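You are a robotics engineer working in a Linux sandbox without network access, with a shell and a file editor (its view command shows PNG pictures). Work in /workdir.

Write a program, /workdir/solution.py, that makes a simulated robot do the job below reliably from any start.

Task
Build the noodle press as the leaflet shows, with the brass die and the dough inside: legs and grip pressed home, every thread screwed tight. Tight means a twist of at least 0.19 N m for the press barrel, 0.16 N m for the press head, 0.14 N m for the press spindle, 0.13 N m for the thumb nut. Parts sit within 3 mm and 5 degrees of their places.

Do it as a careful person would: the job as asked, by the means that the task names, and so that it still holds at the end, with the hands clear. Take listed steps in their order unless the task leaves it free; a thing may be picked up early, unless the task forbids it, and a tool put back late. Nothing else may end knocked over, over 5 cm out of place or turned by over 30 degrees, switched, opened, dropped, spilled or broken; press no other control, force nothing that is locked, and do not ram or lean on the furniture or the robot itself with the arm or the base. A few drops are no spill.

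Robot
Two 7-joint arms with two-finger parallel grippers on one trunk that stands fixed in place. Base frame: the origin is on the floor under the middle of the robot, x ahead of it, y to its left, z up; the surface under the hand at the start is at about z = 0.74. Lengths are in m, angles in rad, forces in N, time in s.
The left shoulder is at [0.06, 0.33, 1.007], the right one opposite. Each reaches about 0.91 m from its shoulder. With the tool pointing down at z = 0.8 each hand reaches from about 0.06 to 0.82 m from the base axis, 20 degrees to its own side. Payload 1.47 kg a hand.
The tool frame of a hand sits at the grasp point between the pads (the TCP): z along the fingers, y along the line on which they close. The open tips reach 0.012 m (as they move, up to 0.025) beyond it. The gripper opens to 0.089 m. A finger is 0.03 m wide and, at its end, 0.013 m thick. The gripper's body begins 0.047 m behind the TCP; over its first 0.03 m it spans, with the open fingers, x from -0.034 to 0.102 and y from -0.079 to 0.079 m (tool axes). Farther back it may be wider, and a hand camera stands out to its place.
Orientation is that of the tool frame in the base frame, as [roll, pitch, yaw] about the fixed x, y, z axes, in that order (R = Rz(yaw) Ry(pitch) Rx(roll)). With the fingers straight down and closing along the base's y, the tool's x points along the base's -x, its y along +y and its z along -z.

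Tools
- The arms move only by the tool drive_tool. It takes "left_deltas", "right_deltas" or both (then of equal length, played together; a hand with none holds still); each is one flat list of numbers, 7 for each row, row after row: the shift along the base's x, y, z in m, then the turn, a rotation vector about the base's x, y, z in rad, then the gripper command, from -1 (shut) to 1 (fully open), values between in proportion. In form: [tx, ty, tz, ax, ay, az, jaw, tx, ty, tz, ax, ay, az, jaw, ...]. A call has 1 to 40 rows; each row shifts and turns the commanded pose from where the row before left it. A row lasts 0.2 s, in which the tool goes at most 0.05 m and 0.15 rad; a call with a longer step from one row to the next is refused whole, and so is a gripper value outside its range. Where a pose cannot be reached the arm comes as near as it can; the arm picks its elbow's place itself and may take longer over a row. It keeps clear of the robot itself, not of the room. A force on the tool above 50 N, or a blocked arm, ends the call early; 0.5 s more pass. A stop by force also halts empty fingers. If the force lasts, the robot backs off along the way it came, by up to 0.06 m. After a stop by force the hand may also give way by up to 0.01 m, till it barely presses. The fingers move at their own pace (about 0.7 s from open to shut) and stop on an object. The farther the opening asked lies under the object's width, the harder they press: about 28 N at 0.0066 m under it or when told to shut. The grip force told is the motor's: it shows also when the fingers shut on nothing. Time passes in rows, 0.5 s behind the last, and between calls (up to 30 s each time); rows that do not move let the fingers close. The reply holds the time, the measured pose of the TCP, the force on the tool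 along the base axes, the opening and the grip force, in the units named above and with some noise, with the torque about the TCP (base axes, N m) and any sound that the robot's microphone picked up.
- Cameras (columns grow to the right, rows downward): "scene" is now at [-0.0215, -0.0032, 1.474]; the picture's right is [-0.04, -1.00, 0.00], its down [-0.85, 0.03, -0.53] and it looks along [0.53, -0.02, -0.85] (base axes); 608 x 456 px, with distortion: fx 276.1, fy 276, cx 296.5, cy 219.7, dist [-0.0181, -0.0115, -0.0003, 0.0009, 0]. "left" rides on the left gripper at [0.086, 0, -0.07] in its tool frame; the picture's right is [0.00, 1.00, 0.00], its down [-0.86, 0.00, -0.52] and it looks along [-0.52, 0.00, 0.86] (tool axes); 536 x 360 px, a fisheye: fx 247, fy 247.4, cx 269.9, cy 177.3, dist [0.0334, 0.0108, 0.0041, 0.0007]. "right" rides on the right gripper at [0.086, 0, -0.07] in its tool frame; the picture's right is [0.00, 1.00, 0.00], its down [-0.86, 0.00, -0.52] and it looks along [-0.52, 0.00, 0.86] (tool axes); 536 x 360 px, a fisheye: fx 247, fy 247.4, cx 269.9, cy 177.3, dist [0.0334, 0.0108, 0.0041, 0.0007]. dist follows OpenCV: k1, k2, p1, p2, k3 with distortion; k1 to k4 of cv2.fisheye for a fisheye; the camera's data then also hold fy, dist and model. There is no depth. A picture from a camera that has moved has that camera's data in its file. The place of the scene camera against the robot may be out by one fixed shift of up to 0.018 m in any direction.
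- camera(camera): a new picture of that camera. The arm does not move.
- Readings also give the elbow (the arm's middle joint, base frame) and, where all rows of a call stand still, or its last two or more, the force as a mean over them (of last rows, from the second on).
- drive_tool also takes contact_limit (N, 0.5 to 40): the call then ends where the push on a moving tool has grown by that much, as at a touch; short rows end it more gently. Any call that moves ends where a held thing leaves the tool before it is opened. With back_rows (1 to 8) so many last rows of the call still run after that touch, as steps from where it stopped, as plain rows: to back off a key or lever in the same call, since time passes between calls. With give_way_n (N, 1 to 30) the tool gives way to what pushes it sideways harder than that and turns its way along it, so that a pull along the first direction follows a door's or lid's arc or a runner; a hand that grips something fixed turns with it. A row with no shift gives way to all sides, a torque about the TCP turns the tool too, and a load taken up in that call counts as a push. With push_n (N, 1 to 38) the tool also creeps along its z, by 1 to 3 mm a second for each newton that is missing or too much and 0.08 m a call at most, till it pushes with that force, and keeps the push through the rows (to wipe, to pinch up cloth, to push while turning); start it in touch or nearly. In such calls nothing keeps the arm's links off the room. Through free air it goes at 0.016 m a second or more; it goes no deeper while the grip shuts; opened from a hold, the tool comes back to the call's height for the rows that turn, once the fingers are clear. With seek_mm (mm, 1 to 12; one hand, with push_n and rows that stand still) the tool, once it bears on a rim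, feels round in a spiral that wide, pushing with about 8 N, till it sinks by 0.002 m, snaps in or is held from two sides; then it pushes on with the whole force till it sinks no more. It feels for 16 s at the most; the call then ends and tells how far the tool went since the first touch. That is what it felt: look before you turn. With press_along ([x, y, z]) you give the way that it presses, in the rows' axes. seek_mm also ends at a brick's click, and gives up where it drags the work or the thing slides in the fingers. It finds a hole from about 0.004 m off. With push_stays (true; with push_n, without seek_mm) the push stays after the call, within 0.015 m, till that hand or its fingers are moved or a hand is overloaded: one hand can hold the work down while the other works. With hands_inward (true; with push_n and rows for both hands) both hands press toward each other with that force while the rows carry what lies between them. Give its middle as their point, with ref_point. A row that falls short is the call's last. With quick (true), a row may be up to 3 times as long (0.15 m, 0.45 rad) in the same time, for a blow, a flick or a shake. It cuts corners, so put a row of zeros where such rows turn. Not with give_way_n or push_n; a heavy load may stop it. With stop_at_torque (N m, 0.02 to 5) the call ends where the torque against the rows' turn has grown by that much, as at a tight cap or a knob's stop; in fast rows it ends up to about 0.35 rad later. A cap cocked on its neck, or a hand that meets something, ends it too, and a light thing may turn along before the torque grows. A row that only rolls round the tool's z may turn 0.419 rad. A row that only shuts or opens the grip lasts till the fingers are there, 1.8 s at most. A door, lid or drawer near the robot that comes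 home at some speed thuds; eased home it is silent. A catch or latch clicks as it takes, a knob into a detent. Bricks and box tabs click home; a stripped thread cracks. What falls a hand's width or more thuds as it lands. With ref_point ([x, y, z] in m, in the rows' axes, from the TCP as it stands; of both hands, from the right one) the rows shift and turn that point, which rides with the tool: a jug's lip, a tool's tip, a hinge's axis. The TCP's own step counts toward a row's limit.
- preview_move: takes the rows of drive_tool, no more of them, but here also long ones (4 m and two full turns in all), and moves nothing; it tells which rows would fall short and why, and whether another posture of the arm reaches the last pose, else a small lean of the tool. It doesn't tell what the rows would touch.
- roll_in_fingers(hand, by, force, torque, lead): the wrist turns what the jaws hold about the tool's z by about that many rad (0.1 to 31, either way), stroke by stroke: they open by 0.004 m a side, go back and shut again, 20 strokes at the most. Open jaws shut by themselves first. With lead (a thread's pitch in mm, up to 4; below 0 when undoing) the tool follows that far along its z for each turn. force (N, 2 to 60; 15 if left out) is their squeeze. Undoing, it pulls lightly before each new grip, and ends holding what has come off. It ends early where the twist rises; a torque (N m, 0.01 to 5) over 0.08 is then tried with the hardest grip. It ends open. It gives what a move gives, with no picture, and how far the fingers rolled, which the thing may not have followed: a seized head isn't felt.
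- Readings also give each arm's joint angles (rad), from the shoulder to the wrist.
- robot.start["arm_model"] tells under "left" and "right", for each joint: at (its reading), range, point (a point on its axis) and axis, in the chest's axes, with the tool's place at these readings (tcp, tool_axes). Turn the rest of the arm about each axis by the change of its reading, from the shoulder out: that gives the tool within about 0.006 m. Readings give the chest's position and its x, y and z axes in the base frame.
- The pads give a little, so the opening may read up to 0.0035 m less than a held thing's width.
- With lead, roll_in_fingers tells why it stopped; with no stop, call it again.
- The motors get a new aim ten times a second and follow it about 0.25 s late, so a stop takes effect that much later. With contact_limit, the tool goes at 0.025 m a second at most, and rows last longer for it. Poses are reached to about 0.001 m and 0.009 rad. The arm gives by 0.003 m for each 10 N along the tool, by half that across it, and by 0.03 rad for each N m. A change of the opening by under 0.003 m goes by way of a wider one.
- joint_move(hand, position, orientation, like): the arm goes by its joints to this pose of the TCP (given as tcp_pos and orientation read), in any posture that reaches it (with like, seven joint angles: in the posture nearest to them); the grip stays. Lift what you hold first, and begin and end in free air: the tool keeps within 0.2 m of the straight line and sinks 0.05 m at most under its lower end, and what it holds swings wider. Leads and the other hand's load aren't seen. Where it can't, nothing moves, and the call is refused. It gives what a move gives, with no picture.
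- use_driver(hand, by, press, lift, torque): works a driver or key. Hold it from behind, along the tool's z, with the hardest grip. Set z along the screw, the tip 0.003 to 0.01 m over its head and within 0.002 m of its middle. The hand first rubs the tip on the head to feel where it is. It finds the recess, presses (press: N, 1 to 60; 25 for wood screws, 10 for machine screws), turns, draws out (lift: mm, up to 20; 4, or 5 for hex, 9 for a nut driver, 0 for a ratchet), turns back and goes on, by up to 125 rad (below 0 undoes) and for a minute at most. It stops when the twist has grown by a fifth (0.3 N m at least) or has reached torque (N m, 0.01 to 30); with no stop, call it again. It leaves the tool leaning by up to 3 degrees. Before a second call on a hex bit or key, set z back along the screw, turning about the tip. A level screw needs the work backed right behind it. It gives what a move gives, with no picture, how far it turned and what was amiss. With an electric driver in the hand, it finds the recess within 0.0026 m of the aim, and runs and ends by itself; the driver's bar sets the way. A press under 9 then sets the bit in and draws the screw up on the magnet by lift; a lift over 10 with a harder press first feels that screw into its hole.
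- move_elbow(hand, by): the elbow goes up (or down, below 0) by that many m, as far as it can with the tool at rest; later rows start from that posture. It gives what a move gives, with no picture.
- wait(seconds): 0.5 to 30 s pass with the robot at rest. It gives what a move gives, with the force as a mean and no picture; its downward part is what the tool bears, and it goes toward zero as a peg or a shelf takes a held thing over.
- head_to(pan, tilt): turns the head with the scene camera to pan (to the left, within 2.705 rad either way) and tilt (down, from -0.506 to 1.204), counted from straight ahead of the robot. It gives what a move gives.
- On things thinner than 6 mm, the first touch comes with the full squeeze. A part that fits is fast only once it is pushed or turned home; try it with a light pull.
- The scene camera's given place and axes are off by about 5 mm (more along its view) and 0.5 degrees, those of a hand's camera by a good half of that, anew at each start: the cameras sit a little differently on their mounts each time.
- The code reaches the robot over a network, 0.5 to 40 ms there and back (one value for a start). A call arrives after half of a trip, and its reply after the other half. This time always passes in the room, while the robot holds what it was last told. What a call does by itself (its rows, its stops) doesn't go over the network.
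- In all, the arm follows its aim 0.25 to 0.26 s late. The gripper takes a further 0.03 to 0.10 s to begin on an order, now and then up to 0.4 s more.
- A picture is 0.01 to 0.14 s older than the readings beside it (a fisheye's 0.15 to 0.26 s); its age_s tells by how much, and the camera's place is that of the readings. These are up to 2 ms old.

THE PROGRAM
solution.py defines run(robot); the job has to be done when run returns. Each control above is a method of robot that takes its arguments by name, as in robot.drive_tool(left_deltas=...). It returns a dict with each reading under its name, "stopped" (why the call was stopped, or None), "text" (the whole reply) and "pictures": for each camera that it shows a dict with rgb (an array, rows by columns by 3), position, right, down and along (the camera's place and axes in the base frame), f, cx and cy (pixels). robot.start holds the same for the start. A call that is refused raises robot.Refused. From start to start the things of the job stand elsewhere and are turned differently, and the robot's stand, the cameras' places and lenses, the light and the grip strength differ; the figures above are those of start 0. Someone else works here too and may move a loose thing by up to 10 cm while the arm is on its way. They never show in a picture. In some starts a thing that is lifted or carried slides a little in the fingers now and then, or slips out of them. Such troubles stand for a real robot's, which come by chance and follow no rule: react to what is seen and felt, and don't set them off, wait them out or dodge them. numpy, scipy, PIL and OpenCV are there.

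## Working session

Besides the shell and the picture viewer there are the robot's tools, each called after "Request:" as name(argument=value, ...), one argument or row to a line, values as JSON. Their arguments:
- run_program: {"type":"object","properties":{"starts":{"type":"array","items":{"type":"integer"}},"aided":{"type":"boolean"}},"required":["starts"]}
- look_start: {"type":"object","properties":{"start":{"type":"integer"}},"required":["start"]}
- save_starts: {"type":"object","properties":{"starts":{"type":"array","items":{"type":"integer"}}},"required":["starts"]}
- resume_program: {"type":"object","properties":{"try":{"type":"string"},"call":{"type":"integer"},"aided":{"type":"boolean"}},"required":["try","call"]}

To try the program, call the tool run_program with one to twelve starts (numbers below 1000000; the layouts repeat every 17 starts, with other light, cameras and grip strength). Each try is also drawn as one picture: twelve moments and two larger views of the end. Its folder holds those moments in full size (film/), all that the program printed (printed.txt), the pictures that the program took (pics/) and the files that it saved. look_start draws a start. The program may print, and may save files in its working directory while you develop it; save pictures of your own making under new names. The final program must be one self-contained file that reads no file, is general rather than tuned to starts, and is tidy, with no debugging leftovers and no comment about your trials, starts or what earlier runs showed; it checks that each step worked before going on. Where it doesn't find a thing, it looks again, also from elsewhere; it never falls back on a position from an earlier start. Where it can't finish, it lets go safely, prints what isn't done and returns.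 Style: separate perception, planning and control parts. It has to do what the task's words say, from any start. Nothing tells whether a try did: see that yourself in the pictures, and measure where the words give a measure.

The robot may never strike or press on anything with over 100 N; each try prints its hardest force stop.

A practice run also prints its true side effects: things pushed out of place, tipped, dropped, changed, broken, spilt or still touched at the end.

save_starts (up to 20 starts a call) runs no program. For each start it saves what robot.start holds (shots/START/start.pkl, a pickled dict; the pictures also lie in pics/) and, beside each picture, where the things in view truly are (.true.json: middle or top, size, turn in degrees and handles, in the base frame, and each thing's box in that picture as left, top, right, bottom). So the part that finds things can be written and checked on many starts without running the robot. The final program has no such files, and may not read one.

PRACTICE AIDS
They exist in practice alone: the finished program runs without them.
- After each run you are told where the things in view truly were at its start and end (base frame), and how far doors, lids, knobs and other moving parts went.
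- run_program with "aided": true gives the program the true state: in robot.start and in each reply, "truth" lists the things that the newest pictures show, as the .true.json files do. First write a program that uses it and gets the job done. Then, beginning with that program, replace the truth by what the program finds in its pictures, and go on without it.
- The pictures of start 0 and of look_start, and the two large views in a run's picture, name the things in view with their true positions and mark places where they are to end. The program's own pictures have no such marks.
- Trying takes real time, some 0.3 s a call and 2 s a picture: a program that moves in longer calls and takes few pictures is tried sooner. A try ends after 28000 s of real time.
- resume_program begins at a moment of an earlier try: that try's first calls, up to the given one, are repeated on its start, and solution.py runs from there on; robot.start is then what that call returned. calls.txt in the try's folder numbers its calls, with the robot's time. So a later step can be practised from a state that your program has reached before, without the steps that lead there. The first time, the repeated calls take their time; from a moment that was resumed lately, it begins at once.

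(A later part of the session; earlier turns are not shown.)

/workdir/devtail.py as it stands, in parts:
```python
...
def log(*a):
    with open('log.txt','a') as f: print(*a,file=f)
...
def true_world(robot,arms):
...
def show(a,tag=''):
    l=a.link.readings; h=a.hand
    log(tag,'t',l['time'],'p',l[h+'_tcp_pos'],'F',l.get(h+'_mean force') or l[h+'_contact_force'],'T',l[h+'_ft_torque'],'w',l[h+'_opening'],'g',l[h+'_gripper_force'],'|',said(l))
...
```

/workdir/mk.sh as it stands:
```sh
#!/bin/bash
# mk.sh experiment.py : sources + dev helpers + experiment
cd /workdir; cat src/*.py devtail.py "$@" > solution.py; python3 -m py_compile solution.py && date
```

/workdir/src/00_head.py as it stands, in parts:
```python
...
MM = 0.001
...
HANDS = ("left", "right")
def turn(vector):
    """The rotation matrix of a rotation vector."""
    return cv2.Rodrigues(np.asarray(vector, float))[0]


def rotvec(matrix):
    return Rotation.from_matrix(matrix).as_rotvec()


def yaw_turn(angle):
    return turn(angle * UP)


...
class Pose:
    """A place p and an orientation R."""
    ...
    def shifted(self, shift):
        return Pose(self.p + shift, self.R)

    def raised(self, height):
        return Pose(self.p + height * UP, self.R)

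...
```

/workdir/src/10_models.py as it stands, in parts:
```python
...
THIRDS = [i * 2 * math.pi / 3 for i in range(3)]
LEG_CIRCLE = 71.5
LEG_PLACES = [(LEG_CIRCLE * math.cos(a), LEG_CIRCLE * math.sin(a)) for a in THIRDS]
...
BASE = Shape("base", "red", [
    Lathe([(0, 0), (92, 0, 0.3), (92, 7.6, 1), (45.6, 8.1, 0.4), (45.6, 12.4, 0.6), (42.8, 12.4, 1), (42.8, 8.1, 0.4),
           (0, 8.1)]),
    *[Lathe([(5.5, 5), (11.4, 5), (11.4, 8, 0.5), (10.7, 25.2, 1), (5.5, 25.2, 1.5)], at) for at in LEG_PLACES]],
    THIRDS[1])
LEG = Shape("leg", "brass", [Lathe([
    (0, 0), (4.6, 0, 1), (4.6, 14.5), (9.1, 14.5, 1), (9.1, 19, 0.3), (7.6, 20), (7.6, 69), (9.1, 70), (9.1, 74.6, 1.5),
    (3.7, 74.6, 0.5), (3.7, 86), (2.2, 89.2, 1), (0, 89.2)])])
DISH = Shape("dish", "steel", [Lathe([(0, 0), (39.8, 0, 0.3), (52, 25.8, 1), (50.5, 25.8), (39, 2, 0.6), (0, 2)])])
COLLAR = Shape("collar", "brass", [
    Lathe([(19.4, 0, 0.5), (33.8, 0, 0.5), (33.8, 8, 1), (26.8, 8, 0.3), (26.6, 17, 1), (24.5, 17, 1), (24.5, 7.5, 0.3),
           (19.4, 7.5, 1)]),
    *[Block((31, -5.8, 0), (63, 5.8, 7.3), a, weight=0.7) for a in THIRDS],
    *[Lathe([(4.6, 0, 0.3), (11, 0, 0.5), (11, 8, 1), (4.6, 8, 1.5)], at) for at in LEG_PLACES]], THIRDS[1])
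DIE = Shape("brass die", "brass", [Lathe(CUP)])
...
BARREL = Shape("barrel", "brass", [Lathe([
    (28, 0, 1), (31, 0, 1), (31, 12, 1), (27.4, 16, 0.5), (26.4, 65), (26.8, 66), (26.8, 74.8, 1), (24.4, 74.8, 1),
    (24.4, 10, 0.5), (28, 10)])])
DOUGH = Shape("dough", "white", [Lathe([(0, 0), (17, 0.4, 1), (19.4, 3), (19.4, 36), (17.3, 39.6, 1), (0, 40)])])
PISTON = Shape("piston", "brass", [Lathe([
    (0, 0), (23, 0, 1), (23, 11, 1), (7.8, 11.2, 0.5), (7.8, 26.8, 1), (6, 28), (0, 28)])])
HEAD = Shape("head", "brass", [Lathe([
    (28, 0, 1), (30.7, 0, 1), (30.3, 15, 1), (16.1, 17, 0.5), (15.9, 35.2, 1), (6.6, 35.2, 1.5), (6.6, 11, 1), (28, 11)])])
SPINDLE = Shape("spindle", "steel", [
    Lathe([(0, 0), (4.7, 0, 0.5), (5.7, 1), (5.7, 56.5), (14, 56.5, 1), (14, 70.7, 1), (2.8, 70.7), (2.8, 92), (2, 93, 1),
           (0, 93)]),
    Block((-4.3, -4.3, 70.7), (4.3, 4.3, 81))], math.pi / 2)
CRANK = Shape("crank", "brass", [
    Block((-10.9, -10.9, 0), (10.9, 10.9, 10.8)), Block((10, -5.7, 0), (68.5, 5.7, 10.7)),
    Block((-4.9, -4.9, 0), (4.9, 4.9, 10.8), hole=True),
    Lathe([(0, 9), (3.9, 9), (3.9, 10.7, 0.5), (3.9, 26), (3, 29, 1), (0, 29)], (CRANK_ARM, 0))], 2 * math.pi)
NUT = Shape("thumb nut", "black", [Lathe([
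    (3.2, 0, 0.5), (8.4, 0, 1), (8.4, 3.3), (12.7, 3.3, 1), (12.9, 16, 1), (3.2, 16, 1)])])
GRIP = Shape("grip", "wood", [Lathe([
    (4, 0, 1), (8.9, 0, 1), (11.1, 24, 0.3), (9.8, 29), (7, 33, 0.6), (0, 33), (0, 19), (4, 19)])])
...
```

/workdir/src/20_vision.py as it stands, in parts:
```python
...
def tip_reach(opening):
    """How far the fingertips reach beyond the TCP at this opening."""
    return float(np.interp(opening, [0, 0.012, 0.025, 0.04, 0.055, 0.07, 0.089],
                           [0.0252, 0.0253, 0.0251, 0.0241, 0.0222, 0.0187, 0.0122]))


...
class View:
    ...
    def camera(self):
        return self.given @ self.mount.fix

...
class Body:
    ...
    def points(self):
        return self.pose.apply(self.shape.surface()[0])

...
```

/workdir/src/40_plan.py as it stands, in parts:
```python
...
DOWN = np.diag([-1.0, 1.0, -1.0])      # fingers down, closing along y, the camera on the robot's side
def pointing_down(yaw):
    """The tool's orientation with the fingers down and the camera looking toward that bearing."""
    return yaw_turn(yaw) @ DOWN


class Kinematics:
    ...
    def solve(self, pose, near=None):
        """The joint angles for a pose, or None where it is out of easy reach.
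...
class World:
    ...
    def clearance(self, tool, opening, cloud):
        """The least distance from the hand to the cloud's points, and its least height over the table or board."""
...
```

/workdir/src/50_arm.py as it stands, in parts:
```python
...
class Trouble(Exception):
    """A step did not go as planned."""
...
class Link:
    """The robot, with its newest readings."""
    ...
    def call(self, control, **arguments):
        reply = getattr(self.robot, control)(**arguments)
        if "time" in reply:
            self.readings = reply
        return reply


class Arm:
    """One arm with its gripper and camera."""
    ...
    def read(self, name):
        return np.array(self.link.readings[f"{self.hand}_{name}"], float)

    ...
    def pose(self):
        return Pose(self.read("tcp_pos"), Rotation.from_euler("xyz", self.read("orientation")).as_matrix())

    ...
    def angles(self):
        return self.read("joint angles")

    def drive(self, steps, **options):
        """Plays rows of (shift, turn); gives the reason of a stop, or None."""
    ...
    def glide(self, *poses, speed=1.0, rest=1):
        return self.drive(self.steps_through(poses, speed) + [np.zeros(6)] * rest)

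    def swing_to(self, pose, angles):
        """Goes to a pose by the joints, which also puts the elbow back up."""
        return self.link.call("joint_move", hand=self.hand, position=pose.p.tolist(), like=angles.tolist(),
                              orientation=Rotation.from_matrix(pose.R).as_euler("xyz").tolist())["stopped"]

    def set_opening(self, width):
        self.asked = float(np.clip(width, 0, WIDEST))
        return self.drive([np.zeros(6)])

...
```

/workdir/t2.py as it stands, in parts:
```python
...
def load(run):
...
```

```bash
cd /workdir && python3 - <<'EOF'
s=open('src/10_models.py').read()
s=s.replace("LEG_CIRCLE = 71.5","LEG_CIRCLE = 71.6").replace("(42.8, 12.4, 1), (42.8, 8.1, 0.4)","(43, 12.7, 1), (43, 8.3, 0.4)").replace("(92, 7.6, 1), (45.6, 8.1, 0.4), (45.6, 12.4, 0.6)","(92, 7.8, 1), (46, 8.3, 0.4), (46, 12.7, 0.6)").replace("(0, 8.1)]","(0, 8.3)]")
s=s.replace("(5.5, 5), (11.4, 5), (11.4, 8, 0.5), (10.7, 25.2, 1), (5.5, 25.2, 1.5)","(5.6, 5), (11.4, 5), (11.4, 8.2, 0.5), (10.7, 25.2, 1), (5.6, 25.2, 1.5)")
open('src/10_models.py','w').write(s)
EOF
cat > src/42_grasp.py <<'EOF'
class Pinch:
    """How the fingers take a part, in mm: its width there, the point between the fingertips, the room beside it."""

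    def __init__(self, width, tips, room=8, roll=0.0, spins=None):
        self.width, self.tips, self.room = width * MM, np.array(tips, float) * MM, room * MM
        self.roll, self.spins = roll, spins

    def tool(self, spin, flip=False):
        """The tool's pose in the part's frame."""
        R = turn([self.roll, 0, 0]) @ yaw_turn(math.pi * flip) @ DOWN
        return Pose(R=yaw_turn(spin)) @ Pose(self.tips - R[:, 2] * tip_reach(self.width), R)


PINCHES = {
    LEG: Pinch(15.2, (0, 0, 26), 9),
    DISH: Pinch(3, (0, 44, 10), 8, roll=-0.43),
    COLLAR: Pinch(53.4, (0, 0, 9.3), 7),
    DIE: Pinch(46.6, (0, 0, 11), 7),
    BARREL: Pinch(53.6, (0, 0, 42), 7),
    DOUGH: Pinch(38.4, (0, 0, 25), 8),
    PISTON: Pinch(15.8, (0, 0, 18), 8),
    HEAD: Pinch(31.8, (0, 0, 19), 8),
    SPINDLE: Pinch(28, (0, 0, 52), 9),
    CRANK: Pinch(21.8, (6, 0, 2), 7, spins=(0, math.pi)),
    NUT: Pinch(25, (0, 0, 4.5), 7),
    GRIP: Pinch(21.8, (0, 0, 10), 7),
}
EOF
cat > e2.py <<'EOF'
CIRCLE=np.arange(0,2*np.pi,np.pi/8)
def plan(w,arms,body,target,others=()):
    pin=PINCHES[body.shape]; op=pin.width+2*pin.room; best=None
    cloud=w.cloud([body]+list(others)); own=body.points()
    for a in arms.values():
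        picks=[]
        for spin in (pin.spins or CIRCLE):
            for flip in ((0,1) if pin.roll else (0,)):
                G=pin.tool(spin,flip); T=body.pose@G
                q=a.kinematics.solve(T)
                if q is None or a.kinematics.solve(T.raised(0.12),q) is None: continue
                gap,h=w.clearance(T,op,cloud)
                if gap<0.002 or h<0.0005: continue
                picks.append((min(gap,0.02)-0.002*abs(q[6]),spin,flip,G,T,q))
        places=[]
        for s,spin,flip,G,T,q in sorted(picks,key=lambda t:-t[0])[:6]:
            per=body.shape.period if body.shape not in (SPINDLE,CRANK) else (0 if body.shape is SPINDLE else np.pi/2)
            for k in (np.arange(0,6.28,per) if per else CIRCLE):
                U=target@Pose(R=yaw_turn(k))@G
                q2=a.kinematics.solve(U)
                if q2 is None or a.kinematics.solve(U.raised(0.045),q2) is None: continue
                gap,h=w.clearance(U,pin.width+0.012,w.cloud([body]+list(others)))
                sc=s+min(gap,0.02)-0.002*abs(q2[6])-0.002*abs(q2[6]-q[6])-0.05*max(0,1.5-q2[3])
                if abs(q2[6]-q[6])<2.8 and (best is None or sc>best[0]): best=(sc,a,G,T,q,U,q2,gap)
    return best
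def refresh(link,w):
    r=link.robot.camera(camera='scene'); link.truth=r['truth']; return r['truth']
def tr(link,*names):
    for t in refresh(link,None):
        if t['name'] in names: log('   TRUE',t['name'],t['centre'],t['yaw'],t['tilt'])
def park(a):
    P=Pose([0.33,0.38*(1 if a.hand=='left' else -1),1.12],pointing_down(np.pi))
    if np.linalg.norm(a.pose.p-P.p)>0.02:
        if a.pose.p[2]<1.08: a.glide(Pose([*a.pose.p[:2],min(1.08,a.pose.p[2]+0.15)],a.pose.R),rest=0)
        a.swing_to(P,a.kinematics.solve(P))
def fetch(link,w,arms,body,target,others=(),above=0.008,high=0.02):
    b=plan(w,arms,body,target,others)
    if b is None: raise Trouble('no plan '+body.shape.name)
    sc,a,G,T,q,U,q2,gap=b; pin=PINCHES[body.shape]
    for o in arms.values():
        if o is not a: park(o)
    log('==',body.shape.name,a.hand,'q7',round(q[6],2),round(q2[6],2),'gap',round(gap,3))
    top=max(t.points()[:,2].max() for t in w.things if t is not body)
    H=Pose([*T.p[:2],max(top+0.06,T.p[2]+0.09)],T.R)
    a.asked=pin.width+2*pin.room
    a.glide(Pose([*a.pose.p[:2],max(a.pose.p[2],top+0.06)],a.pose.R),rest=0)
    a.swing_to(H,a.kinematics.solve(H))
    s=a.glide(T.raised(0.02),T,speed=0.6); 
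    a.set_opening(0); show(a,'grip %s'%s)
    lift=max(top+0.015-body.pose.p[2],0.03); z=max(T.p[2]+lift,U.p[2]+high)
    s=a.glide(T.raised(0.03),Pose([*T.p[:2],z],T.R),rest=0)
    if s: raise Trouble(s)
    s=a.glide(Pose([*U.p[:2],z],U.R),rest=0)
    if s: raise Trouble(s)
    return a,U
def still(n): return [np.zeros(6)]*n
def down(d,step=0.002): return [np.r_[0,0,-d/math.ceil(abs(d)/step),0,0,0]]*math.ceil(abs(d)/step)
def err(a,P,tag): log('  ',tag,'err',(a.pose.p-P.p)*1000,rotvec(a.pose.R@P.R.T)*1000)
def get(w,sh): return [t for t in w.things if t.shape is sh]
def release(a,body,pose,room=0.006):
    a.set_opening(PINCHES[body.shape].width+2*room); body.pose=pose
    a.glide(a.pose.shifted(-a.pose.axis*0.03),a.pose.shifted(-a.pose.axis*0.03).raised(0.05),rest=0)
def legs(link,w,arms,base):
    for i,leg in enumerate(get(w,LEG)):
        tg=base.pose@Pose(np.r_[LEG_PLACES[i],26-14.5]*MM)
        a,U=fetch(link,w,arms,leg,tg,high=0.03)
        a.glide(U.raised(0.018)); err(a,U.raised(0.018),'above'); show(a)
        if i==0:
            a.drive(down(0.02),contact_limit=6); show(a,'touch'); err(a,U,'touch')
        if i==1:
            a.drive(still(10),push_n=15,seek_mm=4); show(a,'seek'); err(a,U,'seek')
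        if i==2:
            a.drive(down(0.02),give_way_n=2,contact_limit=10); show(a,'give'); err(a,U,'give')
        for f in (10,20,30):
            a.drive(still(6),push_n=f); show(a,'push%d'%f); err(a,U,'push')
        a.drive(down(-0.004,0.001),contact_limit=3); show(a,'pull'); err(a,U,'pull')
        release(a,leg,tg); tr(link,'press leg','press base')
def dish(link,w,arms,base):
    d=get(w,DISH)[0]; tg=base.pose.raised(0.0083)
    a,U=fetch(link,w,arms,d,tg)
    a.glide(U.raised(0.01),speed=0.5); a.drive(down(0.016),contact_limit=3); show(a,'touch'); err(a,U,'touch')
    release(a,d,tg); tr(link,'noodle dish')
def collar(link,w,arms,base):
    c=get(w,COLLAR)[0]; tg=base.pose.raised(0.086)
    a,U=fetch(link,w,arms,c,tg,high=0.03)
    a.glide(U.raised(0.018)); err(a,U.raised(0.018),'above'); show(a)
    a.drive(down(0.02),give_way_n=2,contact_limit=8); show(a,'give'); err(a,U,'give')
    for f in (10,20):
        a.drive(still(6),push_n=f); show(a,'push%d'%f); err(a,U,'push')
    release(a,c,tg); tr(link,'three-armed collar','press leg','press base')
def run(robot):
    link=Link(robot); arms={h:Arm(link,h) for h in HANDS}; w=true_world(robot,arms)
    base=get(w,BASE)[0]; log(base.pose.p,base.pose.yaw)
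    try:
        legs(link,w,arms,base); dish(link,w,arms,base); collar(link,w,arms,base)
    except Exception: log(traceback.format_exc())
EOF
./mk.sh e2.py
```

```text
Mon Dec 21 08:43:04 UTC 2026
```

Request:
run_program(
  starts=[12,16],
  aided=true,
)

```text
start 12: the program ran to its end; ended at 135 s after 73 calls; force stops 0; side effects: none; picture: runs/011_start12/film.png
truly, at the start (base frame, m): press base middle [0.476, 0.017, 0.763], turned -90.0 degrees; noodle dish middle [0.439, 0.386, 0.763], turned 101.0 degrees; three-armed collar middle [0.436, 0.216, 0.758], turned -100.0 degrees; brass die middle [0.365, -0.262, 0.759], turned 124.0 degrees; rice dough middle [0.517, -0.411, 0.77], turned 116.0 degrees; piston middle [0.545, -0.246, 0.764], turned 107.0 degrees; crank middle [0.403, -0.135, 0.764], turned -99.0 degrees; press leg middle [0.622, 0.398, 0.81], turned -90.0 degrees; press leg middle [0.623, 0.328, 0.81], turned -90.0 degrees; press leg middle [0.624, 0.258, 0.81], turned -90.0 degrees; press barrel middle [0.57, -0.159, 0.787], turned -123.0 degrees; press head middle [0.595, -0.332, 0.767], turned -12.0 degrees; press spindle middle [0.71, 0.299, 0.786], turned 48.0 degrees; thumb nut middle [0.322, -0.139, 0.752], turned 113.0 degrees; wooden grip middle [0.444, -0.389, 0.766], turned -145.0 degrees; steel die middle [0.472, -0.138, 0.759], turned -90.0 degrees
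truly, at the end (base frame, m): press base middle [0.476, 0.016, 0.763], turned -90.0 degrees; noodle dish middle [0.476, 0.018, 0.773], turned 66.0 degrees; three-armed collar middle [0.495, 0.017, 0.845], turned -90.0 degrees; brass die middle [0.365, -0.262, 0.759], turned 124.0 degrees; rice dough middle [0.517, -0.411, 0.77], turned 116.0 degrees; piston middle [0.545, -0.246, 0.764], turned 107.0 degrees; crank middle [0.403, -0.135, 0.764], turned -99.0 degrees; press leg middle [0.548, 0.017, 0.807], turned -135.0 degrees; press leg middle [0.44, 0.079, 0.807], turned -135.0 degrees; press leg middle [0.44, -0.046, 0.807], turned -134.0 degrees; press barrel middle [0.57, -0.159, 0.787], turned -123.0 degrees; press head middle [0.595, -0.332, 0.767], turned -12.0 degrees; press spindle middle [0.71, 0.299, 0.786], turned 48.0 degrees; thumb nut middle [0.322, -0.139, 0.752], turned 113.0 degrees; wooden grip middle [0.444, -0.389, 0.766], turned -145.0 degrees; green board middle [0.506, 0.017, 0.745], turned -90.0 degrees

start 16: the program ran to its end; ended at 132 s after 71 calls; force stops 0; side effects: none; picture: runs/011_start16/film.png
truly, at the start (base frame, m): press base middle [0.48, 0.07, 0.763], turned -90.0 degrees; noodle dish middle [0.484, 0.424, 0.763], turned -36.0 degrees; three-armed collar middle [0.423, 0.244, 0.758], turned -177.0 degrees; brass die middle [0.524, -0.341, 0.759], turned 33.0 degrees; rice dough middle [0.383, -0.347, 0.77], turned 54.0 degrees; piston middle [0.477, -0.222, 0.764], turned -86.0 degrees; crank middle [0.651, 0.057, 0.764], turned -35.0 degrees; press leg middle [0.63, 0.45, 0.81], turned -90.0 degrees; press leg middle [0.63, 0.38, 0.81], turned -90.0 degrees; press leg middle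 [0.63, 0.31, 0.81], turned -90.0 degrees; press barrel middle [0.566, -0.111, 0.787], turned 59.0 degrees; press head middle [0.604, -0.211, 0.767], turned -82.0 degrees; press spindle middle [0.66, 0.184, 0.796], turned -95.0 degrees; thumb nut middle [0.65, -0.025, 0.758], turned -28.0 degrees; wooden grip middle [0.384, -0.193, 0.766], turned -47.0 degrees; steel die middle [0.475, -0.085, 0.759], turned -90.0 degrees
truly, at the end (base frame, m): press base middle [0.48, 0.07, 0.763], turned -90.0 degrees; noodle dish middle [0.479, 0.07, 0.773], turned -67.0 degrees; three-armed collar middle [0.471, 0.055, 0.845], turned 150.0 degrees; brass die middle [0.524, -0.341, 0.759], turned 33.0 degrees; rice dough middle [0.383, -0.347, 0.77], turned 54.0 degrees; piston middle [0.477, -0.222, 0.764], turned -86.0 degrees; crank middle [0.651, 0.057, 0.764], turned -35.0 degrees; press leg middle [0.552, 0.07, 0.807], turned -135.0 degrees; press leg middle [0.445, 0.132, 0.807], turned -135.0 degrees; press leg middle [0.444, 0.008, 0.807], turned -127.0 degrees; press barrel middle [0.566, -0.111, 0.787], turned 59.0 degrees; press head middle [0.604, -0.211, 0.767], turned -82.0 degrees; press spindle middle [0.66, 0.184, 0.796], turned -95.0 degrees; thumb nut middle [0.65, -0.025, 0.758], turned -28.0 degrees; wooden grip middle [0.384, -0.193, 0.766], turned -47.0 degrees; green board middle [0.51, 0.07, 0.745], turned -90.0 degrees
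```

```bash
cd /workdir && cut -c1-330 runs/011_start12/log.txt; grep -E "==|err" runs/011_start16/log.txt | cut -c1-100
```

```text
[0.476  0.017  0.7504] 0.0
== leg left q7 0.67 0.57 gap 0.014
grip None t 18.1 p [0.622, 0.3983, 0.8159] F [-0.33, -0.02, 0.01] T [0.03, 0.02, 0.0] w 0.0173 g 28.0 | 
   above err [-0.1     1.2     0.4492] [-1.5947  1.9984  2.0016]
 t 24.4 p [0.5475, 0.0182, 0.8316] F [0.2, -0.4, -1.9] T [0.02, -0.01, 0.01] w 0.0173 g 28.0 | 
touch t 26.9 p [0.5481, 0.0176, 0.813] F [-0.4, 0.4, 2.0] T [-0.02, 0.02, -0.02] w 0.0173 g 28.0 | 
   touch err [ 0.5     0.6    -0.1508] [-1.5947  1.9984  2.0016]
push10 t 28.6 p [0.5478, 0.0172, 0.8122] F [-3.57, 2.5, 7.59] T [0.06, 0.1, 0.0] w 0.0173 g 27.4 | heard: snap
   push err [ 0.2     0.2    -0.9508] [-1.5947  1.9984  2.0016]
push20 t 30.3 p [0.5478, 0.0172, 0.8122] F [-7.96, 5.03, 17.75] T [0.16, 0.2, 0.0] w 0.0173 g 27.8 | 
   push err [ 0.2     0.2    -0.9508] [-3.5907 -2.0036  1.9964]
push30 t 32.0 p [0.5507, 0.0172, 0.8044] F [-7.5, 5.8, 22.81] T [0.2, 0.25, -0.04] w 0.0173 g 28.3 | 
   push err [ 3.1     0.2    -8.7508] [-3.5786 -7.0072  3.9874]
pull t 32.8 p [0.5507, 0.0172, 0.8045] F [0.7, -0.2, 0.1] T [0.01, 0.02, 0.04] w 0.0173 g 27.7 | stopped in row 1 (left hand): the force on the tool changed by as much as was asked
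   pull err [ 3.1     0.2    -8.6508] [-3.5786 -7.0072  3.9874]
   TRUE press base [0.476, 0.016, 0.763] -90.0 0
   TRUE press leg [0.548, 0.017, 0.807] -135.0 0
   TRUE press leg [0.623, 0.328, 0.81] -90.0 0
   TRUE press leg [0.624, 0.258, 0.81] -90.0 0
== leg left q7 0.79 0.58 gap 0.014
grip None t 44.0 p [0.6226, 0.3294, 0.8173] F [0.02, -0.13, 0.6] T [-0.02, 0.03, -0.03] w 0.0171 g 28.0 | 
   above err [0.4    0.8926 1.0492] [3.5927 0.0054 3.    ]
 t 49.9 p [0.4406, 0.0799, 0.8322] F [0.1, -0.3, -0.8] T [-0.03, 0.04, 0.01] w 0.0171 g 28.4 | 
seek t 52.5 p [0.4404, 0.0786, 0.8134] F [-1.82, -0.78, 2.05] T [-0.02, 0.03, -0.02] w 0.0171 g 28.1 | the left tool went since the first touch: [-0.0001, -0.0002, -0.0008] | heard: snap | stopped in row 10 (left hand): it sank and bears again, or is held from two sides
   seek err [ 0.2    -0.4074  0.2492] [1.5876 5.0016 1.996 ]
push10 t 54.2 p [0.4404, 0.0786, 0.8133] F [-3.93, 1.73, 8.38] T [0.02, 0.1, 0.03] w 0.0171 g 28.8 | 
   push err [ 0.2    -0.4074  0.1492] [1.5876 5.0016 1.996 ]
push20 t 55.9 p [0.4405, 0.0786, 0.8133] F [-7.63, 4.3, 17.79] T [0.11, 0.22, 0.02] w 0.0171 g 28.2 | 
   push err [ 0.3    -0.4074  0.1492] [1.5876 5.0016 1.996 ]
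push30 t 57.6 p [0.4434, 0.0785, 0.8044] F [-6.49, 5.63, 22.22] T [0.17, 0.25, -0.05] w 0.0171 g 27.6 | 
   push err [ 3.2    -0.5074 -8.7508] [0.5927 0.0009 3.    ]
pull t 58.5 p [0.4434, 0.0785, 0.8044] F [-0.1, -0.4, 0.2] T [0.03, 0.03, 0.04] w 0.0171 g 28.0 | stopped in row 2 (left hand): the force on the tool changed by as much as was asked
   pull err [ 3.2    -0.5074 -8.7508] [-0.4073 -0.001   5.    ]
   TRUE press base [0.476, 0.016, 0.763] -90.0 0
   TRUE press leg [0.548, 0.017, 0.807] -135.0 0
   TRUE press leg [0.44, 0.079, 0.807] -135.0 0
   TRUE press leg [0.624, 0.258, 0.81] -89.0 0
== leg left q7 0.13 -0.01 gap 0.014
grip None t 69.8 p [0.6238, 0.2592, 0.8162] F [0.29, -0.23, 0.4] T [-0.01, -0.03, 0.0] w 0.0179 g 27.8 | 
   above err [-0.2    -0.0926  0.3492] [ 1.127  -1.1254  1.3982]
 t 75.8 p [0.44, -0.0451, 0.8315] F [0.4, 0.7, -1.0] T [0.02, 0.0, 0.01] w 0.0179 g 28.0 | 
give t 78.3 p [0.4404, -0.0462, 0.8132] F [0.1, 0.5, 2.2] T [0.02, 0.01, -0.03] w 0.0179 g 27.8 | 
   give err [ 0.2    -1.1926  0.0492] [ 1.127  -1.1254  1.3982]
push10 t 80.0 p [0.4403, -0.0462, 0.8122] F [-1.79, 1.18, 7.36] T [0.0, 0.04, 0.02] w 0.0179 g 28.1 | heard: snap
   push err [ 0.1    -1.1926 -0.9508] [-0.2863 -2.5406  1.3998]
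push20 t 81.7 p [0.4408, -0.0466, 0.8096] F [-3.48, 4.12, 15.83] T [0.09, 0.12, 0.02] w 0.0179 g 28.2 | 
   push err [ 0.6    -1.5926 -3.5508] [-2.4061 -4.6634  1.4021]
push30 t 83.4 p [0.442, -0.0478, 0.8042] F [-5.67, 6.54, 25.12] T [0.15, 0.23, 0.0] w 0.0179 g 27.6 | 
   push err [ 1.8    -2.7926 -8.9508] [-5.2326 -7.4938  1.4053]
pull t 84.2 p [0.442, -0.0478, 0.8042] F [0.4, -0.6, 0.1] T [-0.01, 0.03, 0.0] w 0.0179 g 27.8 | stopped in row 1 (left hand): the force on the tool changed by as much as was asked
   pull err [ 1.8    -2.7926 -8.9508] [-6.6458 -8.909   1.4069]
   TRUE press base [0.476, 0.016, 0.763] -90.0 0
   TRUE press leg [0.548, 0.017, 0.807] -135.0 0
   TRUE press leg [0.44, 0.079, 0.807] -135.0 0
   TRUE press leg [0.44, -0.046, 0.807] -134.0 0
== dish left q7 0.36 0.09 gap 0.004
grip None t 98.1 p [0.3942, 0.3548, 0.784] F [0.25, 0.36, 0.74] T [-0.01, -0.13, 0.01] w 0.0045 g 25.7 | 
touch t 106.6 p [0.423, 0.0185, 0.7957] F [-0.1, 0.1, 1.1] T [-0.01, -0.06, 0.0] w 0.0039 g 26.3 | stopped in row 6 (left hand): the force on the tool changed by as much as was asked
   touch err [1.5156 1.5    4.0713] [-0.0029 -2.5927 -2.2037]
   TRUE noodle dish [0.476, 0.018, 0.773] 66.0 0
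== collar right q7 0.38 -0.09 gap 0.023
grip None t 120.5 p [0.4185, 0.219, 0.7814] F [-0.24, 0.02, 0.21] T [-0.07, 0.03, -0.01] w 0.0545 g 27.7 | 
   above err [-0.1    -0.2    -0.5027] [-2.5406  0.286   1.6034]
 t 125.6 p [0.4759, 0.0168, 0.8856] F [-0.5, -0.1, -3.3] T [0.0, 0.01, 0.0] w 0.0545 g 28.3 | 
give t 128.1 p [0.4766, 0.0169, 0.8673] F [-0.8, -0.2, 0.1] T [0.11, 0.18, 0.07] w 0.0545 g 28.4 | 
   give err [ 0.6    -0.1    -0.8027] [-0.2964  2.5394  6.6002]
push10 t 129.8 p [0.4767, 0.0169, 0.8673] F [-3.1, -2.86, 5.91] T [-0.06, 0.07, 0.01] w 0.0545 g 28.1 | 
   push err [ 0.7    -0.1    -0.8027] [1.1225 1.1299 6.6018]
push20 t 131.5 p [0.4773, 0.0174, 0.8663] F [-5.57, -4.56, 14.6] T [-0.03, 0.27, 0.13] w 0.0545 g 27.9 | 
   push err [ 1.3     0.4    -1.8027] [ 1.8388 -2.4051  4.6012]
   TRUE press base [0.476, 0.016, 0.763] -90.0 0
   TRUE three-armed collar [0.495, 0.017, 0.845] -90.0 0
   TRUE press leg [0.548, 0.017, 0.807] -135.0 0
   TRUE press leg [0.44, 0.079, 0.807] -135.0 0
   TRUE press leg [0.44, -0.046, 0.807] -134.0 0
== leg left q7 0.58 0.49 gap 0.014
   above err [-0.3    -1.5    -0.1508] [ 7.5927 -2.      0.0076]
   touch err [ 0.1    -0.3     1.2492] [ 6.5927 -2.      0.0066]
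   push err [0.     0.2    0.4492] [ 5.5927 -2.      0.0056]
   push err [ 1.2     0.1    -1.9508] [ 7.5926 -4.      0.0152]
   push err [ 3.8    -0.4    -8.7508] [ 0.4073 -9.      0.0018]
   pull err [ 3.7    -0.3    -8.7508] [ 0.4123 -9.9998  1.002 ]
== leg left q7 0.7 0.48 gap 0.014
   above err [ 0.5     0.8926 -0.6508] [ 0.5827 -5.0012 -3.9985]
   seek err [ 0.9     0.5926 -0.7508] [ 0.5827 -5.0012 -3.9985]
   push err [ 0.9     0.4926 -0.7508] [ 0.5827 -5.0012 -3.9985]
   push err [ 1.9     0.3926 -3.1508] [ 1.5826 -5.0032 -3.996 ]
   push err [ 3.2     0.2926 -8.9508] [  1.5726 -10.0032  -3.992 ]
   pull err [ 3.2     0.2926 -8.9508] [  1.5726 -10.0032  -3.992 ]
== leg left q7 0.04 -0.09 gap 0.014
   above err [ 0.4     1.7074 -1.6508] [1.1258 1.7025 0.3986]
   give err [ 0.7    -1.2926  1.2492] [-0.2881  0.288   0.3982]
   push err [ 0.8    -1.2926  1.1492] [-0.2881  0.288   0.3982]
   push err [ 2.1    -2.3926 -3.8508] [-0.9945 -3.2477  0.4006]
   push err [ 3.     -3.4926 -8.9508] [-2.4041 -7.4918  1.4107]
   pull err [ 3.     -3.4926 -8.9508] [-2.4041 -7.4918  1.4107]
== dish left q7 0.24 0.1 gap 0.004
   touch err [ 0.2156 -0.1     3.4713] [ 0.0011 -0.5927  3.7963]
== collar left q7 0.24 0.03 gap 0.024
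   above err [ 0.7     0.3    -0.0027] [-1.6236  4.3899  5.6042]
   give err [ 0.9    -0.3     0.1973] [-3.111   1.797  -0.4012]
   push err [ 1.     -0.3     0.1973] [-3.1128  1.7938  1.5988]
   push err [ 1.6    -0.7    -1.9027] [-0.4821 -2.0295  4.5994]
```

View /workdir/runs/011_start12/film.png

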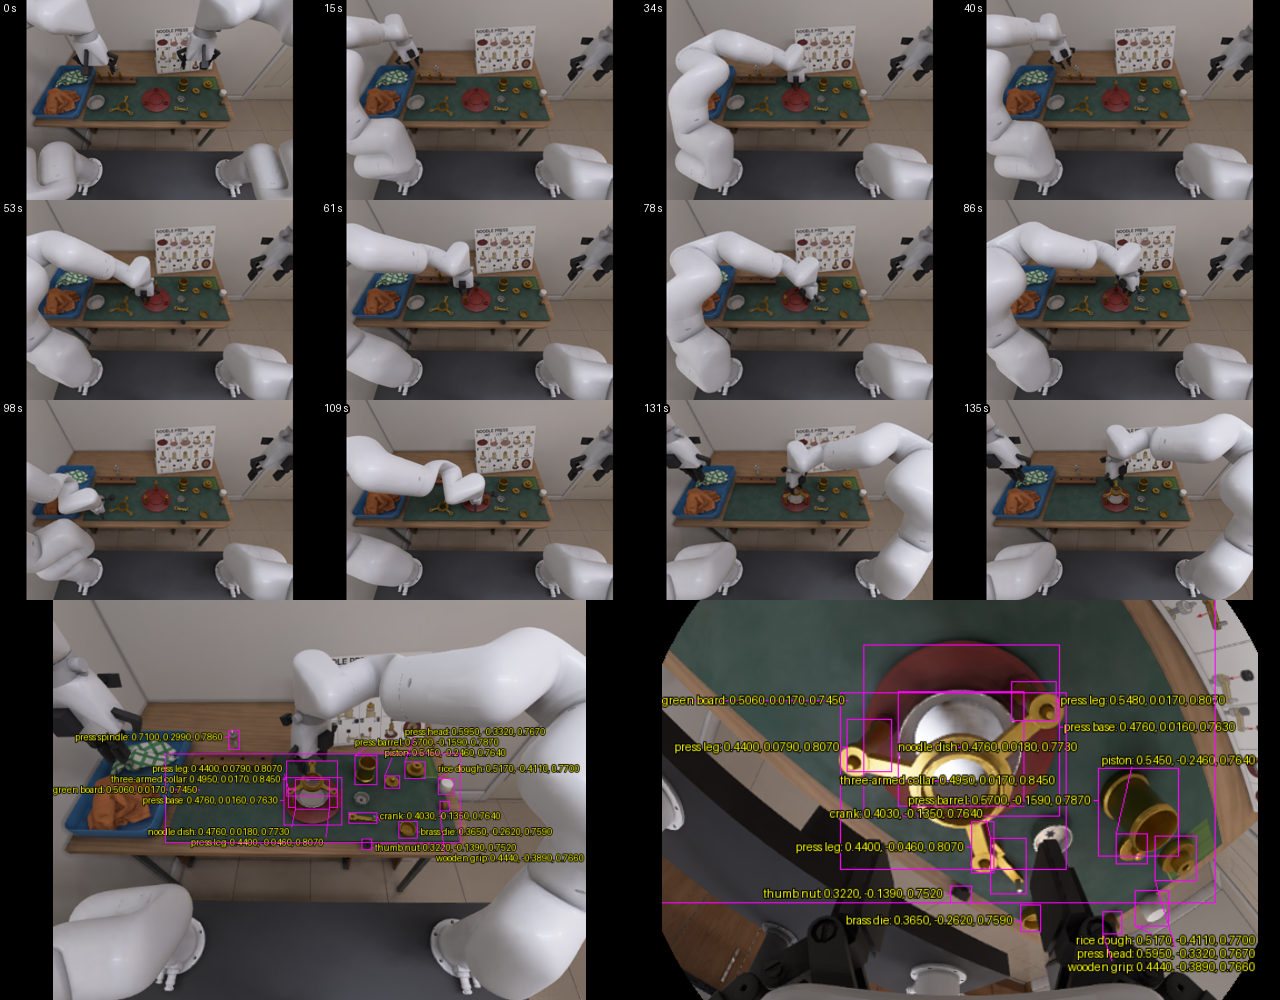

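```bash
cd /workdir && sed -i 's/LEG_CIRCLE = 71.6/LEG_CIRCLE = 71.8/' src/10_models.py && python3 - <<'EOF'
s=open('e2.py').read()
i=s.index('def legs('); head=s[:i]
open('eb.py','w').write(head+'''
def legs(link,w,arms,base):
    for i,leg in enumerate(get(w,LEG)):
        tg=base.pose@Pose(np.r_[LEG_PLACES[i],26-14]*MM)
        a,U=fetch(link,w,arms,leg,tg,high=0.03)
        a.glide(U.raised(0.018)); a.drive(down(0.02),give_way_n=2,contact_limit=8); a.drive(still(4),push_n=10); show(a,'push')
        release(a,leg,tg)
def dish(link,w,arms,base):
    d=get(w,DISH)[0]; tg=base.pose.raised(0.0096)
    a,U=fetch(link,w,arms,d,tg)
    a.glide(U.raised(0.01),speed=0.5); a.drive(down(0.016),contact_limit=3); err(a,U,'touch')
    release(a,d,tg)
def collar(link,w,arms,base):
    c=get(w,COLLAR)[0]; tg=base.pose.raised(0.086)
    a,U=fetch(link,w,arms,c,tg,high=0.03)
    a.glide(U.raised(0.018)); a.drive(down(0.02),give_way_n=2,contact_limit=8); err(a,U,'give')
    release(a,c,tg)
def put(link,w,arms,base,sh,z,above,limit=4,give=True,others=(),extra=0.003):
    c=get(w,sh)[0]; tg=base.pose.raised(z)
    a,U=fetch(link,w,arms,c,tg,high=above+0.015,others=others)
    a.glide(U.raised(above)); err(a,U.raised(above),'above'); show(a)
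    a.drive(down(above+extra),contact_limit=limit,**({'give_way_n':2} if give else {})); show(a,'down'); err(a,U,'down')
    return a,U,c,tg
def roll(a,U,**k):
    a.link.call('roll_in_fingers',hand=a.hand,**k); show(a,'roll %s'%k); err(a,U,'roll'); a.asked=a.opening
''')
open('e3.py','w').write('''
def run(robot):
    link=Link(robot); arms={h:Arm(link,h) for h in HANDS}; w=true_world(robot,arms)
    base=get(w,BASE)[0]; log(base.pose.p,base.pose.yaw); case=int(base.pose.p[1]>0.05)
    try:
        legs(link,w,arms,base); dish(link,w,arms,base); collar(link,w,arms,base)
        a,U,c,tg=put(link,w,arms,base,DIE,0.086+0.0075,0.014); release(a,c,tg); tr(link,'brass die','press base')
        a,U,c,tg=put(link,w,arms,base,BARREL,0.086+0.008,0.022); tr(link,'press barrel')
        log('CALL barrel',link.readings['time'])
        if case:
            for k in range(4): 
                roll(a,U,by=6.28,force=20,torque=0.3,lead=2.5); tr(link,'press barrel','press base')
        else:
            for k in range(5):
                q=a.angles[6]
                s=a.drive([np.r_[0,0,0,0,0,-0.4]]*int(abs((2.9-q))/0.4),push_n=4,stop_at_torque=0.28); show(a,'own %.2f %.2f'%(q,a.angles[6])); err(a,U,'own'); tr(link,'press barrel','press base')
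                a.set_opening(0.066); q=a.angles[6]; a.drive([np.r_[0,0,0,0,0,0.4]]*int(abs((-2.9-q))/0.4)); log(q,a.angles[6]); a.set_opening(0); show(a,'regrip')
        release(a,c,tg)
    except Exception: log(traceback.format_exc())
''')
EOF
python3 - <<'EOF'
import pickle
d=pickle.load(open('/workdir/shots/0/start.pkl','rb')); m=d['arm_model']['left']; print(m['axis'][6],m['tool_axes'],m['range'])
EOF
./mk.sh eb.py e3.py
```

```text
[-0.0001, 0.0, 1.0] [[-1.0, 0.0, -0.0001], [0.0, 1.0, 0.0], [0.0001, 0.0, -1.0]] [[-3.05433, 3.05433], [-2.02458, 2.05949], [-3.05433, 3.05433], [-0.05236, 3.15905], [-3.05433, 3.05433], [-1.65806, 3.10669], [-3.05433, 3.05433]]
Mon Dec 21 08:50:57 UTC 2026
```

```bash
cd /workdir && sed -i 's/int(abs((2.9-q))\/0.4),push/int(abs((2.9+q))\/0.4),push/; s/int(abs((-2.9-q))\/0.4)/int(abs((2.9-q))\/0.4)/' e3.py && ./mk.sh eb.py e3.py
```

```text
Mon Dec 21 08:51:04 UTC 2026
```

Request:
run_program(
  starts=[12,16],
  aided=true,
)

```text
start 12: the program ran to its end; ended at 178 s after 99 calls; force stops 1, the hardest at 50 N; side effects: none; picture: runs/012_start12/film.png
truly, at the start (base frame, m): press base middle [0.476, 0.017, 0.763], turned -90.0 degrees; noodle dish middle [0.439, 0.386, 0.763], turned 101.0 degrees; three-armed collar middle [0.436, 0.216, 0.758], turned -100.0 degrees; brass die middle [0.365, -0.262, 0.759], turned 124.0 degrees; rice dough middle [0.517, -0.411, 0.77], turned 116.0 degrees; piston middle [0.545, -0.246, 0.764], turned 107.0 degrees; crank middle [0.403, -0.135, 0.764], turned -99.0 degrees; press leg middle [0.622, 0.398, 0.81], turned -90.0 degrees; press leg middle [0.623, 0.328, 0.81], turned -90.0 degrees; press leg middle [0.624, 0.258, 0.81], turned -90.0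 degrees; press barrel middle [0.57, -0.159, 0.787], turned -123.0 degrees; press head middle [0.595, -0.332, 0.767], turned -12.0 degrees; press spindle middle [0.71, 0.299, 0.786], turned 48.0 degrees; thumb nut middle [0.322, -0.139, 0.752], turned 113.0 degrees; wooden grip middle [0.444, -0.389, 0.766], turned -145.0 degrees; steel die middle [0.472, -0.138, 0.759], turned -90.0 degrees
truly, at the end (base frame, m): press base middle [0.475, 0.017, 0.763], turned -90.0 degrees; noodle dish middle [0.474, 0.017, 0.773], turned 67.0 degrees; three-armed collar middle [0.493, 0.018, 0.845], turned -90.0 degrees; brass die middle [0.474, 0.018, 0.853], turned 157.0 degrees; rice dough middle [0.517, -0.411, 0.77], turned 116.0 degrees; piston middle [0.545, -0.245, 0.764], turned 107.0 degrees; crank middle [0.403, -0.135, 0.764], turned -99.0 degrees; press leg middle [0.547, 0.018, 0.807], turned -135.0 degrees; press leg middle [0.439, 0.08, 0.807], turned -135.0 degrees; press leg middle [0.439, -0.045, 0.807], turned -134.0 degrees; press barrel middle [0.475, 0.018, 0.886], turned 37.0 degrees; press head middle [0.594, -0.332, 0.767], turned -12.0 degrees; press spindle middle [0.71, 0.299, 0.786], turned 48.0 degrees; thumb nut middle [0.322, -0.14, 0.752], turned 112.0 degrees; wooden grip middle [0.444, -0.388, 0.766], turned -145.0 degrees; green board middle [0.505, 0.017, 0.745], turned -90.0 degrees

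start 16: the program ran to its end; ended at 251 s after 89 calls; force stops 0; side effects: none; picture: runs/012_start16/film.png
truly, at the start (base frame, m): press base middle [0.48, 0.07, 0.763], turned -90.0 degrees; noodle dish middle [0.484, 0.424, 0.763], turned -36.0 degrees; three-armed collar middle [0.423, 0.244, 0.758], turned -177.0 degrees; brass die middle [0.524, -0.341, 0.759], turned 33.0 degrees; rice dough middle [0.383, -0.347, 0.77], turned 54.0 degrees; piston middle [0.477, -0.222, 0.764], turned -86.0 degrees; crank middle [0.651, 0.057, 0.764], turned -35.0 degrees; press leg middle [0.63, 0.45, 0.81], turned -90.0 degrees; press leg middle [0.63, 0.38, 0.81], turned -90.0 degrees; press leg middle [0.63, 0.31, 0.81], turned -90.0 degrees; press barrel middle [0.566, -0.111, 0.787], turned 59.0 degrees; press head middle [0.604, -0.211, 0.767], turned -82.0 degrees; press spindle middle [0.66, 0.184, 0.796], turned -95.0 degrees; thumb nut middle [0.65, -0.025, 0.758], turned -28.0 degrees; wooden grip middle [0.384, -0.193, 0.766], turned -47.0 degrees; steel die middle [0.475, -0.085, 0.759], turned -90.0 degrees
truly, at the end (base frame, m): press base middle [0.48, 0.07, 0.763], turned -90.0 degrees; noodle dish middle [0.479, 0.07, 0.773], turned -69.0 degrees; three-armed collar middle [0.471, 0.054, 0.845], turned 151.0 degrees; brass die middle [0.48, 0.071, 0.853], turned 68.0 degrees; rice dough middle [0.383, -0.347, 0.77], turned 54.0 degrees; piston middle [0.477, -0.222, 0.764], turned -86.0 degrees; crank middle [0.651, 0.057, 0.764], turned -35.0 degrees; press leg middle [0.552, 0.07, 0.807], turned -135.0 degrees; press leg middle [0.444, 0.132, 0.807], turned -135.0 degrees; press leg middle [0.444, 0.008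, 0.807], turned -140.0 degrees; press barrel middle [0.48, 0.07, 0.882], turned 68.0 degrees; press head middle [0.604, -0.211, 0.767], turned -82.0 degrees; press spindle middle [0.66, 0.184, 0.796], turned -95.0 degrees; thumb nut middle [0.65, -0.025, 0.758], turned -28.0 degrees; wooden grip middle [0.384, -0.193, 0.766], turned -47.0 degrees; green board middle [0.51, 0.07, 0.745], turned -90.0 degrees
```

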